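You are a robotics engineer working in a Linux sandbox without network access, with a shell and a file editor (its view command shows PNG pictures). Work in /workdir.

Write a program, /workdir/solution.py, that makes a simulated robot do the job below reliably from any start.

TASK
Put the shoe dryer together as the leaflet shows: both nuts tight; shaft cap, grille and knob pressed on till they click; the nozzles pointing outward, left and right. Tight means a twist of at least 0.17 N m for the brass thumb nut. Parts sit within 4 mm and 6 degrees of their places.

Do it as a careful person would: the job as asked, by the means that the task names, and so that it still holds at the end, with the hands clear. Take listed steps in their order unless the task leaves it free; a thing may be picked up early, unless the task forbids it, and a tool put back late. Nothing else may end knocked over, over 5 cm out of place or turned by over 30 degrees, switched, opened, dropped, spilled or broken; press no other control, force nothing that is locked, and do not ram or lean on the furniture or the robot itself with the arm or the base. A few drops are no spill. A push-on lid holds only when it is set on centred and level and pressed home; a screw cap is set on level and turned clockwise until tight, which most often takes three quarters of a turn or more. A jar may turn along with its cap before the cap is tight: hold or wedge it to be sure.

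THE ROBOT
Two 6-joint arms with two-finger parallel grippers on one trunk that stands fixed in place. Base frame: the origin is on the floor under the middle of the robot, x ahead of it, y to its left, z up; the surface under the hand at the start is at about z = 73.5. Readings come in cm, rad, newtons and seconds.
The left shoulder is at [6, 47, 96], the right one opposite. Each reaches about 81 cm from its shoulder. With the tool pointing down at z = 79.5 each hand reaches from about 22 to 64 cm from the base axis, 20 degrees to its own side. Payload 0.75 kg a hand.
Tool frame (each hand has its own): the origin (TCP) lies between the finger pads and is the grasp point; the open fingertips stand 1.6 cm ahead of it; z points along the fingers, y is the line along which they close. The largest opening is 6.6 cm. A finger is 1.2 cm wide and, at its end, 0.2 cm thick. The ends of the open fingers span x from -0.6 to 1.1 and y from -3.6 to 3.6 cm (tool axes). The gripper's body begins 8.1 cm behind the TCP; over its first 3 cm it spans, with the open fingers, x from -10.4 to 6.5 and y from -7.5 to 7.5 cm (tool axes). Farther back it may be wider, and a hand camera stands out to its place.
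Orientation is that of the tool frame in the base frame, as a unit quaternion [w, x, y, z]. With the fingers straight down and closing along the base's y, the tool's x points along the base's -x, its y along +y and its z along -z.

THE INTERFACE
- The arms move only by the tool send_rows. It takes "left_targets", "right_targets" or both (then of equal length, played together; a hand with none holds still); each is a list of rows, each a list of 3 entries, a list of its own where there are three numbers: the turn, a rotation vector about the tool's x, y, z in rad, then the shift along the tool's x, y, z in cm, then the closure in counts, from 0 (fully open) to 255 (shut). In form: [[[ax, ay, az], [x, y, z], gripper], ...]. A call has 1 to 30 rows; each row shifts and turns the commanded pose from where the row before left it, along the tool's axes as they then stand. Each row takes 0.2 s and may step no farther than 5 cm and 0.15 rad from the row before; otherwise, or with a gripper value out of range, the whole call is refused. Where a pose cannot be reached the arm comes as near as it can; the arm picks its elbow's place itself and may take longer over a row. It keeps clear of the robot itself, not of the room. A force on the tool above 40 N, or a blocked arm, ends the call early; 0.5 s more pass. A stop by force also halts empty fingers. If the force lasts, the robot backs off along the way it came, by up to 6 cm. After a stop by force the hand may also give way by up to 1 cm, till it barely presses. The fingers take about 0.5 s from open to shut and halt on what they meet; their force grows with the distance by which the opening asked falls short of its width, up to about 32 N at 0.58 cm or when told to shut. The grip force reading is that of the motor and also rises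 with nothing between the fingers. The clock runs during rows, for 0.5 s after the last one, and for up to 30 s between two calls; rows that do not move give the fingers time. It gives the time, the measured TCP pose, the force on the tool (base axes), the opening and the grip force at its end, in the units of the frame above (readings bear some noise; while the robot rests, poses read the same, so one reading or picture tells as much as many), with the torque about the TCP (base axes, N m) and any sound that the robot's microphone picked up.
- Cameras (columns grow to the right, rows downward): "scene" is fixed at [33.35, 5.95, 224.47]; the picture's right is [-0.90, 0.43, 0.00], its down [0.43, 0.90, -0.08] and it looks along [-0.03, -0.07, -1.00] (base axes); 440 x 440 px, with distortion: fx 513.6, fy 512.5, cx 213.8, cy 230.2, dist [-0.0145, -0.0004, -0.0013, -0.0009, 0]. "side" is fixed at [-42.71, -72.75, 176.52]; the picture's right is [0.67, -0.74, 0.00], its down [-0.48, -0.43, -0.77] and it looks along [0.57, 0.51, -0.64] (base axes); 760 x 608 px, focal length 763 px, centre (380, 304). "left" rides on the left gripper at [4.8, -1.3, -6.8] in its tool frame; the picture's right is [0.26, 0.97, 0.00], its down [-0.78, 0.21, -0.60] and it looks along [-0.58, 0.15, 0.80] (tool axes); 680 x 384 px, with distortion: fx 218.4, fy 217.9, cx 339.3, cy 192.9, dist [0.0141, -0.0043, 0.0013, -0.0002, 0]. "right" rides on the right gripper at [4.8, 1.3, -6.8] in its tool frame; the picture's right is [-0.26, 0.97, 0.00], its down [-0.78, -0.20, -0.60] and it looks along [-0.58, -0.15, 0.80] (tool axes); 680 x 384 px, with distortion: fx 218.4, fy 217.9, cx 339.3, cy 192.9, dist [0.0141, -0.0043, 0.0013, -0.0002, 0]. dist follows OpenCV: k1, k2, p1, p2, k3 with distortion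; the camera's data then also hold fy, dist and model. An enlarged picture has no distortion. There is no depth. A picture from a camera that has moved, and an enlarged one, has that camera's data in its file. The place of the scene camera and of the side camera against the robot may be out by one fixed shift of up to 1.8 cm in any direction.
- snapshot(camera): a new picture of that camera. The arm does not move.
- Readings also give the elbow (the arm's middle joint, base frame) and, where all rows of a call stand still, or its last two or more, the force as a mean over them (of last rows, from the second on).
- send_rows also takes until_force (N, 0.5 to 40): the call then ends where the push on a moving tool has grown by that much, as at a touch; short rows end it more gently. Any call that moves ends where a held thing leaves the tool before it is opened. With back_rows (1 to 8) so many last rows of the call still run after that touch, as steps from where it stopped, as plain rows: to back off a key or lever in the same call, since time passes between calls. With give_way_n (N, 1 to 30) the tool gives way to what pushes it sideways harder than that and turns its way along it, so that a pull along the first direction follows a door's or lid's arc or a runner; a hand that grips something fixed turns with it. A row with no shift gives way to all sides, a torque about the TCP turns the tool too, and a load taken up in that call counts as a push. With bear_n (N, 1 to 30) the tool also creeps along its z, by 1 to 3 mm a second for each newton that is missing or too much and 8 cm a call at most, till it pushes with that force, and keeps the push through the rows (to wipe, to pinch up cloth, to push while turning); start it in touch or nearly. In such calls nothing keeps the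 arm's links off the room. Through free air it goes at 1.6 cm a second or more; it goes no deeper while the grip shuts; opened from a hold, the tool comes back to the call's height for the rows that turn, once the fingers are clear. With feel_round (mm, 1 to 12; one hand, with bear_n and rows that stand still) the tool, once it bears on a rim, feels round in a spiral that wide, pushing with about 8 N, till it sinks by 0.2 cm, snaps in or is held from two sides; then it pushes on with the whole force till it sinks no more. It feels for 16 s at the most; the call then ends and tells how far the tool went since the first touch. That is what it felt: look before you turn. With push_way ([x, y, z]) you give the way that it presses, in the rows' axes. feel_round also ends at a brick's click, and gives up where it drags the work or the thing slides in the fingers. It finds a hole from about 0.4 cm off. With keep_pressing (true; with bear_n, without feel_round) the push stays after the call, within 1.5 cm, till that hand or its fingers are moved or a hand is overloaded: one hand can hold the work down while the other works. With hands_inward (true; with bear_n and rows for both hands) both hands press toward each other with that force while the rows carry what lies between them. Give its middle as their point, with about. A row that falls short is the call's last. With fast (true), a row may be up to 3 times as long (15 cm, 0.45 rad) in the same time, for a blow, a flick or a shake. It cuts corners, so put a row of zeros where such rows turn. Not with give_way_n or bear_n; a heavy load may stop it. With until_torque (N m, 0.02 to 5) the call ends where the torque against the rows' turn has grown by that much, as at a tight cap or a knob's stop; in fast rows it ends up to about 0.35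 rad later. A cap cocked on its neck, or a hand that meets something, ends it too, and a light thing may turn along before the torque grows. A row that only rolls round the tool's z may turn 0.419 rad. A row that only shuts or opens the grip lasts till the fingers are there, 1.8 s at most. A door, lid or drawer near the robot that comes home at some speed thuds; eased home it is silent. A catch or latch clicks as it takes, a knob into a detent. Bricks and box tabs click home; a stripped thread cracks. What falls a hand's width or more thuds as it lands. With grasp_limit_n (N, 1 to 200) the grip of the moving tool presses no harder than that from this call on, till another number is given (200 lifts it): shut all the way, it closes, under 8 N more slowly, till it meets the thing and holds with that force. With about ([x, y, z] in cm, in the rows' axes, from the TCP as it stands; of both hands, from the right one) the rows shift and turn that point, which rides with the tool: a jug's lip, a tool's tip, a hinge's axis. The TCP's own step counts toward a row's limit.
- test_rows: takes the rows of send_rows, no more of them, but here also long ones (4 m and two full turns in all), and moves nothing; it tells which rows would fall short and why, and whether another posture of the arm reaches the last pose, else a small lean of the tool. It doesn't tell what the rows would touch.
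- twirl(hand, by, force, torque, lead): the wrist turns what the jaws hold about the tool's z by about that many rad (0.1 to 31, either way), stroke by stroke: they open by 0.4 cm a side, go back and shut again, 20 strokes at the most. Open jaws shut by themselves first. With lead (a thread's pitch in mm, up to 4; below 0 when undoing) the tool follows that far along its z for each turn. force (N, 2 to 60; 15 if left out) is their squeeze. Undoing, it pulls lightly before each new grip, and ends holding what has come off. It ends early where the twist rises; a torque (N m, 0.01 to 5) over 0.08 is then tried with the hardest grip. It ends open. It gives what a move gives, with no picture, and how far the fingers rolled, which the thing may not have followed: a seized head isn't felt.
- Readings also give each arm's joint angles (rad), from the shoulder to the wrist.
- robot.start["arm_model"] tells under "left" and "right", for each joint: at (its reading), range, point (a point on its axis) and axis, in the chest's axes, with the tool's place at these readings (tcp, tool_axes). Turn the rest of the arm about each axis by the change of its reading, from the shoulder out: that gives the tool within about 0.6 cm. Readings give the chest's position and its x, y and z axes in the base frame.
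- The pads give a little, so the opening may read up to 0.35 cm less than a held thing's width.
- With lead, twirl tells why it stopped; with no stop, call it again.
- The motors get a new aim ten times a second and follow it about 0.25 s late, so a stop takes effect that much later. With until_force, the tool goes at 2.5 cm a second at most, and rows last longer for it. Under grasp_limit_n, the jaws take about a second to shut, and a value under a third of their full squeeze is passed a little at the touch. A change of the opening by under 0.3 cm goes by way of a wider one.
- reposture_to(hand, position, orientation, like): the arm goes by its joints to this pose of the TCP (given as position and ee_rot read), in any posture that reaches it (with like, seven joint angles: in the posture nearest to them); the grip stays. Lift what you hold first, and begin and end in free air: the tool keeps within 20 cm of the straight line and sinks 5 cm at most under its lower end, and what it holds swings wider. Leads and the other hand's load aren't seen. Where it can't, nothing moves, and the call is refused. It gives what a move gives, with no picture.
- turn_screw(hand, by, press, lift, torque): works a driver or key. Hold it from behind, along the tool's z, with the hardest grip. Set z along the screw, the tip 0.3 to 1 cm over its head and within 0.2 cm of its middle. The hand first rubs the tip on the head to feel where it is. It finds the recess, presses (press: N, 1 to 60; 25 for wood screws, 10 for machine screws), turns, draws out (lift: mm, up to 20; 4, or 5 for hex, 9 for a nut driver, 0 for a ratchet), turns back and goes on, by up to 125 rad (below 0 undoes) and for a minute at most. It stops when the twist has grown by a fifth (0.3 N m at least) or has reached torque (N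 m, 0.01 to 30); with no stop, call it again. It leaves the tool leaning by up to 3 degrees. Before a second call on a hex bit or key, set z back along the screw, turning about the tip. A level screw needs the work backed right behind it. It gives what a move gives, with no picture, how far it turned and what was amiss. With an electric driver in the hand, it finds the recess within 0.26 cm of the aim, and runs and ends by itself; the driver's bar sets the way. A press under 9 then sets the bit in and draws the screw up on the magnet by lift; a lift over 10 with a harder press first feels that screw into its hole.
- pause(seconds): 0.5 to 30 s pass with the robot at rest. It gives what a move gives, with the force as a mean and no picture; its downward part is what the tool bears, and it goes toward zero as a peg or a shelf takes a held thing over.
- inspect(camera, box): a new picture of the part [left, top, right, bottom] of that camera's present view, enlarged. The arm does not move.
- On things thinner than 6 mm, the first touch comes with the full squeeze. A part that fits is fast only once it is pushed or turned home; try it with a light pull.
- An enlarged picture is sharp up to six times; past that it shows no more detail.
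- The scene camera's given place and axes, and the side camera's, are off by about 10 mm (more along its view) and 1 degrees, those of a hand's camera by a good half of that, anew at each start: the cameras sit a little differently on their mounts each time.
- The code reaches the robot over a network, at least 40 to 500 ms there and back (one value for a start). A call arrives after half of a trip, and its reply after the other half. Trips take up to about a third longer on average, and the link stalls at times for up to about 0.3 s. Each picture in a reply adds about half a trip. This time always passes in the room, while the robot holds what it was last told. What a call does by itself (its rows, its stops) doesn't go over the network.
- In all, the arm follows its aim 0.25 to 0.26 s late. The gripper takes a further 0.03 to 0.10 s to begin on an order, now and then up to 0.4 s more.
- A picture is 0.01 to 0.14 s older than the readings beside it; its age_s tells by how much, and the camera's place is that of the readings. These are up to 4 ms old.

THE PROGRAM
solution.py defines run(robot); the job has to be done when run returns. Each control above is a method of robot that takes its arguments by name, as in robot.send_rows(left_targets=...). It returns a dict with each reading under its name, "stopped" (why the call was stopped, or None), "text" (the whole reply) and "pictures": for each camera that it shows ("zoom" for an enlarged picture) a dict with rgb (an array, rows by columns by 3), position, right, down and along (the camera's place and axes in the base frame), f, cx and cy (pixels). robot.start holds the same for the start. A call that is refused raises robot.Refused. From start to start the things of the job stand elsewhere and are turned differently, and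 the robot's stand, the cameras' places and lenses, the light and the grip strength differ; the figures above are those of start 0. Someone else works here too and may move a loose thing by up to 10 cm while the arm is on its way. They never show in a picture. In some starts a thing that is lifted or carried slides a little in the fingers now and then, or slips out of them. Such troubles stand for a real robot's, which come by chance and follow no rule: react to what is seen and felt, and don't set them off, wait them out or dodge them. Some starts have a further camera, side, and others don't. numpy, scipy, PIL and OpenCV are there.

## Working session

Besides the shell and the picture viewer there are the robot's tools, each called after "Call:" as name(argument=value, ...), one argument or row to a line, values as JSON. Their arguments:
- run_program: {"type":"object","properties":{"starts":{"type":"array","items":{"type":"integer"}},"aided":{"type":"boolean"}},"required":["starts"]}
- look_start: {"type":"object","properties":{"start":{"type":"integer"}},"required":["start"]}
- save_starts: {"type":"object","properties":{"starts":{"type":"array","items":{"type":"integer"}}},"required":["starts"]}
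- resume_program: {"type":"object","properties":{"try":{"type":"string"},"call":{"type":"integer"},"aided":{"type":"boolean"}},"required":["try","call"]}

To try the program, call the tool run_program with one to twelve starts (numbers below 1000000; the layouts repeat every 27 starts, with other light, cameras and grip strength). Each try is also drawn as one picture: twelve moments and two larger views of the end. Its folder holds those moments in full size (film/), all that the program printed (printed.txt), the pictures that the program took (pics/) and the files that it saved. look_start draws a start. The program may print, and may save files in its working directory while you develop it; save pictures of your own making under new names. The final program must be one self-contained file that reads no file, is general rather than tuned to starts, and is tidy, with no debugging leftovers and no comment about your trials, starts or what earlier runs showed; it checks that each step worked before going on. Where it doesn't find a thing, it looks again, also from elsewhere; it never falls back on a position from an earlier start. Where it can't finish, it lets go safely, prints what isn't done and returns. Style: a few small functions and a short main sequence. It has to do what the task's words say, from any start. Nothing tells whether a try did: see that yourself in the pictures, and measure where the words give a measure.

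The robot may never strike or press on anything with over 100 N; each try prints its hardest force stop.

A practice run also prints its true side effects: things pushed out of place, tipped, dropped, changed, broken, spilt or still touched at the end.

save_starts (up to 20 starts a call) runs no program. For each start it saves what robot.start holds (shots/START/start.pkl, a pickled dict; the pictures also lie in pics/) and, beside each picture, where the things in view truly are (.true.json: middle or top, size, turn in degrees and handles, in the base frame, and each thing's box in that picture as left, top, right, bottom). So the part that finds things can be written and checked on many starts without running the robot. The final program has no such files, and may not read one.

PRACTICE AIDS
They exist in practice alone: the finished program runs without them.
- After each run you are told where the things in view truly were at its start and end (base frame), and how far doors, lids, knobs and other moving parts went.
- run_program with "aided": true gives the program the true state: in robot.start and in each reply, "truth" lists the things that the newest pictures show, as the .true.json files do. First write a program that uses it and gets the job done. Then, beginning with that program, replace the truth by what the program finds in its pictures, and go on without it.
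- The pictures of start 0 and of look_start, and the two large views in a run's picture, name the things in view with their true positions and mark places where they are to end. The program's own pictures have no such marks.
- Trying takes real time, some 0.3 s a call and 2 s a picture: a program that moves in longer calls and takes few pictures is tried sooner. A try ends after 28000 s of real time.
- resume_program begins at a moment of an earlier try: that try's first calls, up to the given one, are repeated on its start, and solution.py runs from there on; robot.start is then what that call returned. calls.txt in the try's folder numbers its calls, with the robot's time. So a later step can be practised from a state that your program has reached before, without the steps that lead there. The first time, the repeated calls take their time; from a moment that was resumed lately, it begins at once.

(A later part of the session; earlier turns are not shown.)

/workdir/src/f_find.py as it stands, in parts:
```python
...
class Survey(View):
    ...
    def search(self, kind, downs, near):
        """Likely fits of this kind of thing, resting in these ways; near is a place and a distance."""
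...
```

```bash
cd /workdir && awk '/^TIGHTEN/{f=1} f' runs/032_start99/log.txt | tr '\n' '~' | sed 's/~     \[o/ [o/g' | tr '~' '\n' | grep -v "AUDIT\|found\|wrench\|ease" | cut -c1-130 | sed -n '50,125p'; echo; for d in runs/03[02]_start*; do echo "$d $(grep -c wrench $d/log.txt) $(grep '  TIGHT' $d/log.txt | cut -c8-16 | tr '\n' ' ') | $(grep wrench $d/log.txt | awk '{print $4}' | sort -n | tail -6 | tr '\n' ' ')"; done
```

```text
   nut [1.23 0.48 0.03] tool [-0.26  0.26  0.33  6.27 -6.93 -3.52]
   stroke 45.7 twist -0.1 idle 0.03 [-2.2  1.9 -0.4] 2.35 stopped in row 3 (left hand): the torque grew by the amount asked; the
  track nut 0.67 137 [ 0.03  0.04 -0.02] [-0.09  0.04 -0.13] [o157] c766
   nut [1.27 0.52 0.02] tool [-0.12 -0.04  0.02 -0.04  0.65  3.4 ]
   stroke 46.0 twist -0.1 idle -0.01 [-1.8  1.7 -0.8] 2.37 stopped in row 3 (left hand): the torque grew by the amount asked; the
  track nut 0.61 135 [-0.01 -0.05  0.02] [-0.13  0.    0.37] [o158] c788
   nut [1.26 0.48 0.04] tool [-0.14  0.11 -0.39 -0.2   0.8   3.42]
   stroke 46.3 twist -0.03 idle 0.01 [-1.4  1.5 -0.4] 2.37 stopped in row 3 (left hand): the torque grew by the amount asked; the
  track nut 0.63 138 [ 0.02  0.   -0.02] [-0.13  0.09 -0.4 ] [o159] c800
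   nut [1.28 0.48 0.02] tool [-0.18  0.07 -0.12  0.06  0.38  2.94]
   stroke 46.6 twist -0.05 idle -0.02 [-1.6  2.   0. ] 2.34 stopped in row 4 (left hand): the torque grew by the amount asked; the
  track nut 0.67 113 [0.45 0.47 0.08] [-0.03  0.02 -0.1 ] [o160] c823
   nut [1.73 0.95 0.1 ] tool [-1.21 -1.34  0.09 -0.69  0.43  0.47]
   stroke 47.0 twist -0.03 idle -0.0 [-2.3  3.1 -0.7] 2.39 stopped in row 5 (left hand): the torque grew by the amount asked; the
  track nut 0.29 144 [ 0.49 -0.2   0.61] [-0.01 -0.    0.06] [o161] c845
   nut [1.73 0.95 0.1 ] tool [ 0.38  0.9   0.24  8.16 -6.91 -2.79]
  housing 0.54 382 [2.4  1.13 0.  ] [-0.03  0.36  2.04] [o162] c850
  track nut 0.64 145 [-1.65 -1.06 -0.1 ] [ 1.19 -0.28 -0.  ] [o163] c851
  TIGHT 0 47.0 [ 0.04 -0.06  0.01]
Trouble: the nut is not tight yet
  travel left [ 24.  66. 106.] risk 1.2 36
  housing 0.55 965 [-0.17  0.03  0.01] [-0.05  0.03  0.13] [o164] c862
TIGHTEN left 7.0 3.9000000000000004 [ 0.07 -0.08 -0.99]
  travel left [46.25  3.99 86.36] risk 1.0 28
  track nut 0.63 145 [-0.07  0.03  0.18] [-0.04  0.03 -0.  ] [o166] c864
  track nut 0.64 144 [-0.   -0.02 -0.08] [ 0.    0.05 -0.02] [o167] c866
  at pick [ 0.15 -0.04 -0.07]
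   stroke 50.8 twist -0.04 idle -0.02 [-4.3  4.  -0.3] 1.99 None
  track nut 0.55 144 [-0.04 -0.11  0.13] [-0.15 -0.01  0.1 ] [o168] c877
   nut [-0.11 -0.11  0.22] tool [0.05 0.11 1.1  0.25 0.82 0.9 ]
   stroke 54.6 twist 0.03 idle -0.0 [-0.4  1.1  0.1] 2.01 None
  track nut 0.57 144 [ 0.04  0.03 -0.05] [-0.08  0.1  -0.11] [o169] c888
   nut [-0.07 -0.08  0.17] tool [ 0.05 -0.09  1.2   1.15  0.75 -0.21]
   stroke 54.7 twist -0.11 idle -0.04 [-4.3  2.7  0.7] 2.34 stopped in row 3 (left hand): the torque grew by the amount asked; the
  track nut 0.21 144 [ 0.18 -0.57  0.51] [-0.03 -0.02  0.09] [o170] c911
   nut [-0.07 -0.08  0.17] tool [-0.8  -0.39  0.11  0.94  1.06  0.44]
   stroke 58.5 twist 0.03 idle 0.0 [1.5 0.  2.1] 2.01 None
  track nut 0.18 145 [ 0.11 -0.62  0.66] [ 0.08  0.06 -0.23] [o171] c919
   nut [-0.07 -0.08  0.17] tool [-0.15 -0.07  0.66  2.56 -0.61 -1.01]
   stroke 62.3 twist 0.02 idle 0.02 [-2.2  2.3  2.1] 2.02 None
  track nut 0.58 145 [ 0.57 -0.24 -0.15] [-0.11  0.1   0.19] [o172] c929
   nut [ 0.5  -0.32  0.02] tool [-0.78  0.27  0.48  1.95  0.3  -0.37]
   stroke 62.5 twist -0.06 idle 0.07 [-3.8  3.5  0.5] 2.34 stopped in row 4 (left hand): the torque grew by the amount asked; the
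  track nut 0.56 144 [ 0.13  0.18 -0.18] [ 0.16 -0.09 -0.11] [o173] c951
   nut [ 0.63 -0.14 -0.16] tool [-0.05 -0.02  0.3   1.95 -0.99  0.69]
   stroke 66.3 twist 0.02 idle 0.01 [ 2.  -2.5 -0.3] 2.01 None
  track nut 0.56 144 [-0.16 -0.15  0.31] [-0.09  0.11 -0.03] [o174] c959
   nut [ 0.47 -0.29  0.15] tool [ 0.22  0.18  1.17  3.98 -1.49 -0.59]
   stroke 66.5 twist -0.1 idle -0.01 [-4.3  4.6 -0.2] 2.35 stopped in row 4 (left hand): the torque grew by the amount asked; the
  track nut 0.11 145 [-0.23 -0.96  0.56] [ 0.   -0.01  0.01] [o175] c984
   nut [ 0.47 -0.29  0.15] tool [-0.84 -0.77  0.1  -0.74  1.22 -0.59]
   stroke 70.3 twist 0.1 idle -0.03 [2.3 6.4 0.3] 1.94 None
  track nut 0.15 132 [-0.08  0.4   0.55] [-0.03 -0.02  0.09] [o176] c992
   nut [ 0.47 -0.29  0.15] tool [-1.34 -1.74  0.6  -2.92  2.13 -0.3 ]
   stroke 74.1 twist 0.01 idle -0.0 [ 2.6 -4.6  0.8] 2.03 None
  track nut 0.11 144 [ 0.02 -0.82  0.38] [-0.02 -0.01  0.42] [o177] c1002
   nut [ 0.47 -0.29  0.15] tool [ 0.1  -0.02 -0.01 -0.73 -2.61 -0.45]
   stroke 77.9 twist -0.04 idle -0.01 [ 2.8 -3.6 -0.3] 2.01 None
  track nut 0.1 137 [ 0.25 -0.64 -0.05] [ 0.    0.01 -0.03] [o178] c1009
   nut [ 0.47 -0.29  0.15] tool [-0.02 -0.06  0.   -0.71 -2.35 -0.35]
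   stroke 81.7 twist 0.0 idle 0.0 [-1.5  2.1 -0.1] 2.0 None
  track nut 0.14 144 [ 0.05 -0.79  0.39] [0.   0.   0.11] [o179] c1016
   nut [ 0.47 -0.29  0.15] tool [ 0.   -0.03  0.03 -0.74 -2.61 -0.29]
   stroke 85.5 twist -0.0 idle 0.05 [ 0.5 -0.8 -0.2] 2.03 None
  track nut 0.12 144 [ 0.03 -0.81  0.45] [0.01 0.01 0.11] [o180] c1023
   nut [ 0.47 -0.29  0.15] tool [-0.06 -0.03  0.29 -0.65 -2.19 -0.12]
   stroke 89.3 twist -0.02 idle 0.0 [-3.4  4.3  0.3] 2.04 None
  track nut 0.12 145 [-0.26 -0.98  0.44] [-0.01  0.01  0.11] [o181] c1032
   nut [ 0.47 -0.29  0.15] tool [-1.54 -1.24 -0.14 -0.36  1.6  -0.96]
   stroke 93.1 twist 0.03 idle 0.0 [-3.9  4.3 -0.2] 2.04 None
  track nut 0.09 144 [-0.11  0.68 -0.01] [-0.    0.02 -0.06] [o182] c1040
   nut [ 0.47 -0.29  0.15] tool [-0.08 -0.13  0.22  0.88 -0.45  0.14]
   stroke 96.9 twist 0.03 idle 0.01 [-0.3  0.9  0.5] 2.03 None
  track nut 0.07 143 [-0.11  0.64  0.05] [ 0.01 -0.01 -0.  ] [o183] c1047
   nut [ 0.47 -0.29  0.15] tool [-0.14 -0.24  0.34  0.93 -0.57 -0.22]
   stroke 100.7 twist 0.04 idle -0.0 [ 0.1 -2.4  3.8] 1.99 None

runs/030_start29 11  2 38.1 [  2 38.7 [  | 0.25 0.27 0.29 0.31 0.34 0.35 
runs/030_start34 16  2 38.4 [  2 38.3 [  | 0.27 0.28 0.28 0.33 0.35 0.36 
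runs/030_start36 16  2 53.5 [  2 39.8 [  | 0.27 0.3 0.33 0.33 0.39 0.4 
runs/030_start38 0  | 
runs/030_start40 14  2 38.3 [  2 38.2 [  | 0.27 0.28 0.34 0.36 0.37 0.41 
runs/030_start41 16  2 38.3 [  2 38.1 [  | 0.24 0.25 0.28 0.3 0.32 0.35 
runs/030_start43 14  2 38.7 [  2 38.1 [  | 0.25 0.28 0.29 0.31 0.32 0.32 
runs/030_start49 19  2 42.0 [  2 38.5 [  | 0.27 0.29 0.31 0.32 0.32 0.34 
runs/030_start52 17  2 46.1 [  2 38.6 [  | 0.28 0.29 0.29 0.3 0.32 0.33 
runs/030_start55 32  2 37.1 [  2 37.9 [  | 0.26 0.27 0.3 0.34 0.35 0.4 
runs/032_start156 12  2 38.8 [  2 38.4 [  | 0.26 0.26 0.3 0.32 0.32 0.39 
runs/032_start158 13  2 38.4 [  2 39.7 [  | 0.25 0.27 0.3 0.33 0.35 0.38 
runs/032_start159 17  2 45.2 [  2 39.0 [  | 0.27 0.27 0.29 0.3 0.31 0.35 
runs/032_start81 26  2 38.3 [  2 38.3 [  | 0.25 0.26 0.28 0.3 0.3 0.33 
runs/032_start84 12  2 39.0 [  2 38.7 [  | 0.26 0.26 0.29 0.29 0.3 0.34 
runs/032_start86 38  2 36.9 [  2 37.7 [  | 0.26 0.27 0.29 0.33 0.34 0.35 
runs/032_start87 19  2 42.6 [  2 38.4 [  | 0.25 0.27 0.29 0.31 0.34 0.35 
runs/032_start91 63  0 64.4 [  2 64.5 [  2 38.2 [  | 0.27 0.3 0.3 0.3 0.31 0.32 
runs/032_start93 77  0 60.0 [  2 64.9 [  2 38.3 [  | 0.25 0.26 0.3 0.31 0.32 0.38 
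runs/032_start96 13  2 38.3 [  2 38.2 [  | 0.22 0.26 0.3 0.3 0.35 0.39 
runs/032_start98 17  2 38.3 [  2 38.7 [  | 0.28 0.28 0.33 0.34 0.36 0.36 
runs/032_start99 149  0 47.0 [  | 0.28 0.28 0.28 0.28 0.29 0.29 
```

```bash
cd /workdir && for s in 91 93; do echo == $s; awk '/^TIGHTEN/{f=1} /  TIGHT /{if(f)exit} f' runs/032_start$s/log.txt | python -c "
import sys,re
out=''
for l in sys.stdin:
    p=l.split()
    if p[0]=='stroke': out+='\nS%s w%s%s '%(p[1],re.search(r'\] (\S+)',l).group(1),'!' if 'stopped' in l else '')
    elif p[0]=='wrench': out+=p[3]+' '
    elif p[0]=='nut': out+='T'+' '.join(l.split('tool')[1].replace('[',' ').split()[:3])+' '
    elif p[0]=='ease': out+='e'+('!' if 'stopped' in l else '')
    elif p[0]=='track': out+='(%s) '%p[2]
print(out)"; done
```

```text
== 91
(0.63) (0.55) e
S3.8 w2.33 (0.57) T-0.01 0.02 -0.62 ee
S7.6 w2.34 (0.53) T-0.48 0.21 1.02 eeee
S11.4 w2.32 (0.49) T-0.19 -0.15 0.61 ee
S15.2 w2.32 (0.52) T-0.26 0.04 0.57 ee!
S19.0 w2.33 (0.48) T-0.26 -0.04 0.52 eeee
S22.8 w2.31 (0.56) T-0.3 0.31 0.27 ee!
S26.6 w1.95 (0.5) T-0.16 0.26 0.83 e!e!
S30.3 w2.32 (0.54) T-0.14 0.04 -0.34 eee!
S34.1 w2.01 (0.52) T-0.08 0.09 1.5 eeee
S37.9 w2.31 (0.56) T-0.24 0.04 0.24 
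S41.7 w2.35 (0.64) T-0.3 0.12 0.13 
S44.0 w2.34! -0.05 0.23 0.25 0.32 (0.63) T-0.31 0.29 -0.04 e!
S45.3 w2.13! (0.19) T-0.45 -0.86 0.35 e!
S46.4 w2.01! -0.06 0.01 -0.01 -0.02 0.04 0.0 0.04 0.04 -0.0 0.06 0.02 0.0 0.06 0.0 (0.13) T0.92 1.13 0.02 e!e
S50.2 w2.0 (0.12) T0.02 -0.08 0.86 ee
S51.6 w2.0! 0.02 -0.0 0.0 0.03 0.04 -0.0 0.01 -0.01 -0.02 0.02 -0.0 0.05 0.0 -0.02 (0.1) T0.48 0.28 -0.15 e!e!
S53.0 w1.98! 0.02 0.01 0.02 0.0 0.01 0.01 0.02 0.01 0.05 -0.02 0.0 0.01 0.0 0.0 (0.1) T-0.05 0.14 -0.28 e!
S56.8 w1.99 (0.11) T0.07 0.2 -0.49 ee!
S60.6 w2.02 (0.02) T-0.1 0.18 1.76 eeee
S64.4 w2.02 (0.11) T-0.19 0.21 -0.23 (0.67) 
== 93
(0.71) (0.64) ee
S3.8 w2.3 (0.6) T-0.03 -0.12 1.06 e!
S7.6 w2.35 (0.62) T-0.1 -0.02 -0.12 
S11.4 w2.37 (0.6) T-0.08 -0.11 0.12 
S15.2 w2.37 (0.6) T0.02 0.05 0.22 
S19.0 w2.36 (0.62) T-0.27 0.17 0.12 
S22.8 w2.36 (0.58) T0.01 -0.05 0.26 
S26.6 w2.37 (0.64) T-0.1 -0.03 0.3 
S30.4 w2.39 (0.66) T-0.35 0.12 0.37 e!
S31.6 w2.33! -0.02 0.06 0.1 0.1 0.08 0.11 0.06 0.1 0.06 0.05 0.02 0.04 0.06 0.04 (0.63) T-0.22 -0.11 -0.43 e!
S31.7 w2.34! -0.04 0.05 0.11 0.07 0.06 0.07 0.08 0.12 0.11 0.06 0.12 0.08 0.14 0.1 (0.64) T0.05 0.54 -0.38 e!
S31.8 w2.43! 0.01 0.05 0.07 0.07 0.11 0.06 0.06 0.14 0.07 0.03 0.06 0.06 0.09 0.02 (0.64) T0.11 0.16 -0.31 ee
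S35.6 w2.31 (0.67) T-0.42 0.23 0.78 e!ee!
S37.1 w1.98! (0.13) T0.13 -0.28 0.42 e!
S40.9 w1.99 (0.68) T-0.51 -0.62 -0.07 e!
S44.7 w2.03 (0.11) T-0.23 -0.26 0.82 e!
S48.5 w2.0 (0.66) T-0.66 0.39 2.05 e!e!ee!
S52.3 w2.12 (0.66) T-0.02 0.46 0.93 e!ee!
S56.1 w1.99 (0.63) T-0.01 -0.12 0.86 e!
S59.9 w1.92 (0.64) T-0.44 0.43 1.38 e!e!
S60.0 w2.29! -0.02 0.07 0.1 0.05 0.04 0.07 0.06 0.13 0.16 0.09 0.07 0.07 0.1 0.08 (0.68) T0.39 0.17 -0.15 ee(0.64) 
```

```bash
cd /workdir && sed -n 1,75p src/d_chain.py
```

```text
# ---------------------------------------------------------------- kinematics and calibration

SIDES = ("left", "right")
REACH = 59.9
JOINTS_LOW = np.array([-1.9, -1.2, 0, -2.0, 0.18, -2.85])
JOINTS_HIGH = np.array([1.9, 1.205, 2.85, 2.0, 2.08, 2.85])


def about_y(a):
    c, s = math.cos(a), math.sin(a)
    return np.array([[c, 0, s], [0, 1, 0], [-s, 0, c]])


def about_z(a):
    c, s = math.cos(a), math.sin(a)
    return np.array([[c, -s, 0], [s, c, 0], [0, 0, 1]])


def camera_pose(picture):
    u, _, v = np.linalg.svd(np.c_[picture["right"], picture["down"], picture["along"]])
    return pose(picture["position"], u @ v)


def read_pose(reply, side):
    w, x, y, z = reply[side + "_ee_rot"]
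    return pose(reply[side + "_position"], Rotation.from_quat([x, y, z, w]).as_matrix())


class Chain:
    """One arm's geometry, in the angles swing, shoulder, elbow, roll, pitch and spin."""

    def __init__(self, start, side):
        model = start["arm_model"][side]
        _, shoulder, _, elbow, _, wrist, _ = np.array(model["point"])
        self.shoulder = shoulder + start["chest position"]
        self.upper, self.lower, self.hand = norm(elbow - shoulder), norm(wrist - elbow), norm(model["tcp"] - wrist)
        self.bend = angle_between(UP, elbow - shoulder) - model["at"][1]

    def links(self, q):
        """Elbow, wrist and tool pose."""
        swing = about_z(q[0])
        elbow = self.shoulder + self.upper * (swing @ about_y(q[1] + self.bend))[:, 2]
        forearm = swing @ about_y(q[1] + q[2])
        wrist = elbow + self.lower * forearm[:, 2]
        axes = forearm @ about_z(q[3]) @ about_y(q[4]) @ about_z(q[5])
        return elbow, wrist, pose(wrist + self.hand * axes[:, 2], axes)

    def tool(self, q):
        return self.links(q)[2]

    def levers(self, q, point):
        """How a point of the tool moves with each joint."""
        return np.array([carry(self.tool(q + d), point) - carry(self.tool(q), point) for d in np.eye(6) * 1e-5]) / 1e-5

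    def wrist(self, T):
        """Where the wrist is from the shoulder; like joints, it takes one pose or many."""
        return T[..., :3, 3] - self.hand * T[..., :3, 2] - self.shoulder

    def joints(self, T):
        x, y, z = np.moveaxis(self.wrist(T), -1, 0)
        square = x * x + y * y + z * z - self.upper ** 2 - self.lower ** 2
        knee = np.arccos(np.clip(square / (2 * self.upper * self.lower), -1, 1))
        lift = np.arctan2(self.lower * np.sin(knee), self.upper + self.lower * np.cos(knee))
        swing, upper = np.arctan2(y, x), np.arctan2(np.hypot(x, y), z) - lift
        c, s, down, out = np.cos(swing), np.sin(swing), np.cos(upper + knee), np.sin(upper + knee)
        forearm = np.stack([c * down, s * down, -out, -s, c, 0 * c, c * out, s * out, down], -1)
        M = forearm.reshape(*np.shape(c), 3, 3) @ T[..., :3, :3]
        return np.stack([swing, upper - self.bend, knee + self.bend, np.arctan2(M[..., 1, 2], M[..., 0, 2]),
                         np.arccos(np.clip(M[..., 2, 2], -1, 1)), np.arctan2(M[..., 2, 1], -M[..., 2, 0])], -1)

    def forearm(self, T):
        """Points along the underside of the forearm."""
        q = self.joints(T)
```

```bash
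cd /workdir && for s in 81; do awk '/^MOVE nozzle/{f=1} f' runs/032_start$s/log.txt | tr '\n' '~' | sed 's/~     \[o/ [o/g' | tr '~' '\n' | grep -v "AUDIT\|ease\|lower\|^      \?[0-9]* \[\|  housing\|travel\|at pick\|press" | cut -c1-150 | head -75; done
```

```text
MOVE nozzle right True 4.0 [ 32.38 -44.38  75.8 ] [-0.05  0.08 -1.  ] [29.48  5.16 86.  ]
  track nozzle 0.74 143 [ 0.43 -0.51 -0.23] [ 2.27 -0.04  2.28] [o231] c999
  track nozzle 0.73 139 [ 0.04  0.02 -0.04] [ 0.2  -0.2  -0.45] [o232] c1001
  hold 0.74 124 3.21 [-0.05 -0.05 -0.08 -0.28 -1.03 -0.8 ] [o233] c1007
  hold 0.75 125 3.21 [ 0.01 -0.02  0.03  0.03 -0.1  -0.14] [o235] c1011
  seat 0.72 149 [ 0.05  0.03 -0.01] load off [ 0.32 -0.2   4.   -2.04 -0.72  0.09] [o236] c1011
  hold 0.73 125 3.21 [ 0.   -0.   -0.01  0.11  0.04  0.36] [o237] c1013
  seat 0.83 123 [ 0.04  0.03 -0.01] load off [ 0.12 -0.07  3.12  0.17 -0.43 -0.55] [o238] c1013
  hold 0.71 125 3.21 [ 0.01  0.01 -0.02  0.1   0.29  0.07] [o239] c1043
   in -0.08 [-0.01 -0.02  1.  ]
  track nozzle 0.73 139 [ 0.01 -0.04 -0.07] [-1.01  0.53  0.81] [o241] c1048
  FINAL nozzle False [-0.07 -0.01 -0.17 -0.15 -0.32  0.24]
== done nozzle call 1048 cpu 190 wall 1930
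MOVE nozzle right True 5.1 [ 44.   -29.11  75.92] [-0.17 -0.18 -0.97] [37.44  5.94 92.  ]
  track nozzle 0.22 151 [-1.41 -0.3  -0.13] [-0.19  5.15  0.99] [o242] c1051
Trouble: the nozzle is not where it was
  found nozzle 0.57 [ 60.23 -48.75  73.43] 1.0
  found nozzle 0.3 [ 30.64 -62.92  75.26] 0.31
  found nozzle 0.28 [ 43.13 -23.65  73.51] 1.0
MOVE nozzle right True 4.4 [ 43.02 -24.32  76.43] [ 0.04  0.5  -0.87] [37.44  5.94 92.  ]
  track nozzle 0.48 92 [ 0.06  0.71 -0.06] [6.65 2.53 5.97] [o245] c1063
  track nozzle 0.47 99 [ 0.01 -0.01  0.8 ] [-2.6  -0.19 -0.32] [o246] c1065
  track nozzle 0.45 102 [-0.01 -0.05  0.03] [-4.46 -0.99 -1.16] [o247] c1067
  hold 0.45 84 3.28 [ 0.13  0.33 -0.38 -1.72 -5.17 -3.93] [o248] c1073
  hold 0.48 86 3.28 [-0.03 -0.08 -0.06  0.73 -1.38  0.86] [o250] c1076
  seat 0.0 0 [0. 0. 0.] load off [ 0.11 -0.39  4.76 -2.4   0.46 -0.66] [o251] c1076
  hold 0.5 87 3.28 [-0.06 -0.01  0.01  0.1  -0.99  0.86] [o252] c1078
  seat 0.95 140 [ 0.1   0.06 -0.  ] load off [-0.04 -0.08  2.93 -1.53  0.56 -0.61] [o253] c1078
  hold 0.51 86 3.32 [-0.12 -0.05  0.09  0.32 -1.05  1.49] [o255] c1101
  seat 0.92 146 [0.01 0.01 0.  ] load off [ 0.07  0.03  5.3  -0.43  0.2  -1.43] [o256] c1101
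  hold 0.5 88 3.32 [-0.02  0.01 -0.04 -0.33 -0.89  0.02] [o257] c1103
  seat 0.92 147 [ 0.03  0.02 -0.  ] load off [-0.07 -0.06  3.07 -1.32  0.22 -0.17] [o258] c1103
  hold 0.5 87 3.25 [ 0.03 -0.08  0.1   0.28  0.71  1.45] [o260] c1115
  seat 0.76 148 [ 0.1  -0.39  0.  ] load off [ 0.1  -0.06  5.07  0.95  1.11 -1.9 ] [o261] c1115
  hold 0.52 86 3.25 [ 0.09  0.   -0.08 -0.14  0.49 -0.27] [o262] c1117
  seat 0.87 9 [0.09 0.   0.  ] load off [-0.06 -0.43  3.06  0.56  0.21  0.36] [o263] c1117
  hold 0.48 85 3.25 [-0.07 -0.05 -0.02  0.69 -0.67  0.67] [o264] c1133
   in 0.08 [0.02 0.   1.  ]
  track nozzle 0.41 107 [-0.19 -0.13 -0.05] [ -0.74  -0.81 -23.6 ] [o266] c1138
  FINAL nozzle False [  0.56   0.04   0.02  -0.65   0.18 -22.82]
Trouble: the nozzle does not sit right
  found nozzle 0.57 [ 60.24 -48.74  73.43] 1.0
  found nozzle 0.29 [ 27.64 -56.6   78.41] -0.46
MOVE nozzle left True 4.7 [37.7   6.47 94.33] [-0.01 -0.01 -1.  ] [37.48  6.07 92.  ]
  track nozzle 0.31 140 [ 0.05 -0.03 -0.61] [-0.61  0.86  2.12] [o269] c1152
Trouble: the nozzle is not where it was
  track nozzle 0.32 175 [ 0.24  0.22 -0.06] [-0.11 -0.82 24.83] [o271] c1156
  found nozzle 0.43 [38.38  0.73 80.4 ] 1.0 [o272] c1158
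  found nozzle 0.57 [ 60.32 -48.67  73.43] 1.0
  found nozzle 0.28 [ 27.98 -56.51  78.38] -0.44
MOVE nozzle right True 7.8 [ 30.06 -58.6   77.42] [-0.86  0.03 -0.52] [37.59  6.27 92.  ]
  track nozzle 0.22 129 [-3.61 -1.34 -0.21] [-10.61   5.25   5.79] [o275] c1171
Trouble: the nozzle is not where it was
  found nozzle 0.56 [ 60.31 -48.67  73.43] 1.0
  found nozzle 0.27 [ 33.45 -60.34  76.85] -0.12
MOVE nozzle right True 7.1 [ 30.93 -60.67  77.26] [ 0.52  0.38 -0.76] [37.59  6.27 92.  ]
  track nozzle 0.15 134 [-2.09 -1.28 -0.57] [-3.59  5.19 -3.88] [o278] c1183
Trouble: the nozzle is not where it was
  found nozzle 0.56 [ 60.31 -48.66  73.43] 1.0
  found nozzle 0.3 [ 30.75 -62.97  75.23] 0.31
MOVE nozzle right True 8.8 [ 59.7  -48.25  76.41] [ 0.36 -0.2  -0.91] [37.59  6.27 92.  ]
  track nozzle 0.72 147 [ 0.18 -0.55 -0.18] [2.35 1.43 0.75] [o281] c1196
  track nozzle 0.74 135 [-0.1  -0.   -0.16] [ 1.17  0.84 -0.89] [o282] c1198
  hold 0.7 67 3.21 [-0.07 -0.14 -0.27  1.16 -0.92  0.72] [o283] c1204
  hold 0.71 91 3.21 [ 0.07  0.03  0.   -0.38  0.7  -0.07] [o285] c1207
  seat 0.0 0 [0. 0. 0.] load off [-0.33  0.2   5.77  0.05 -2.89  0.29] [o286] c1207
  hold 0.75 88 3.22 [ 0.12  0.03 -0.05  1.09  1.68 -0.43] [o287] c1209
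  seat 0.0 0 [0. 0. 0.] load off [ 0.86 -0.05  5.39  3.71 -2.75 -0.17] [o288] c1209
  hold 0.76 90 3.22 [ 0.03 -0.02 -0.    0.19  0.44  0.31] [o289] c1211
  seat 0.0 0 [0. 0. 0.] load off [ 0.52 -0.16  5.35  2.54 -1.36 -0.7 ] [o290] c1211
  hold 0.41 76 3.25 [ 0.16 -0.04 -0.14  1.37 -1.34 -1.4 ] [o292] c1259
  seat 0.0 0 [0. 0. 0.] load off [0.46 0.05 4.78 0.58 0.78 1.16] [o293] c1259
  hold 0.69 72 3.25 [-0.    0.1  -0.51 -1.29 -0.91  0.41] [o294] c1261
  seat 0.0 0 [0. 0. 0.] load off [ 0.35 -0.23  5.27  0.06 -0.91 -1.1 ] [o295] c1261
  hold 0.79 72 3.25 [ 0.14 -0.01 -0.09  0.34  2.69  0.2 ] [o297] c1309
```

```bash
cd /workdir && wc -l src/*.py
```

```text
   244 src/a_geom.py
   142 src/b_models.py
   212 src/c_track.py
   160 src/d_chain.py
   196 src/e_arm.py
   202 src/f_find.py
   178 src/g_plan.py
   291 src/h_bench.py
   274 src/i_cell.py
   409 src/j_hands.py
   160 src/k_job.py
  2468 total
```

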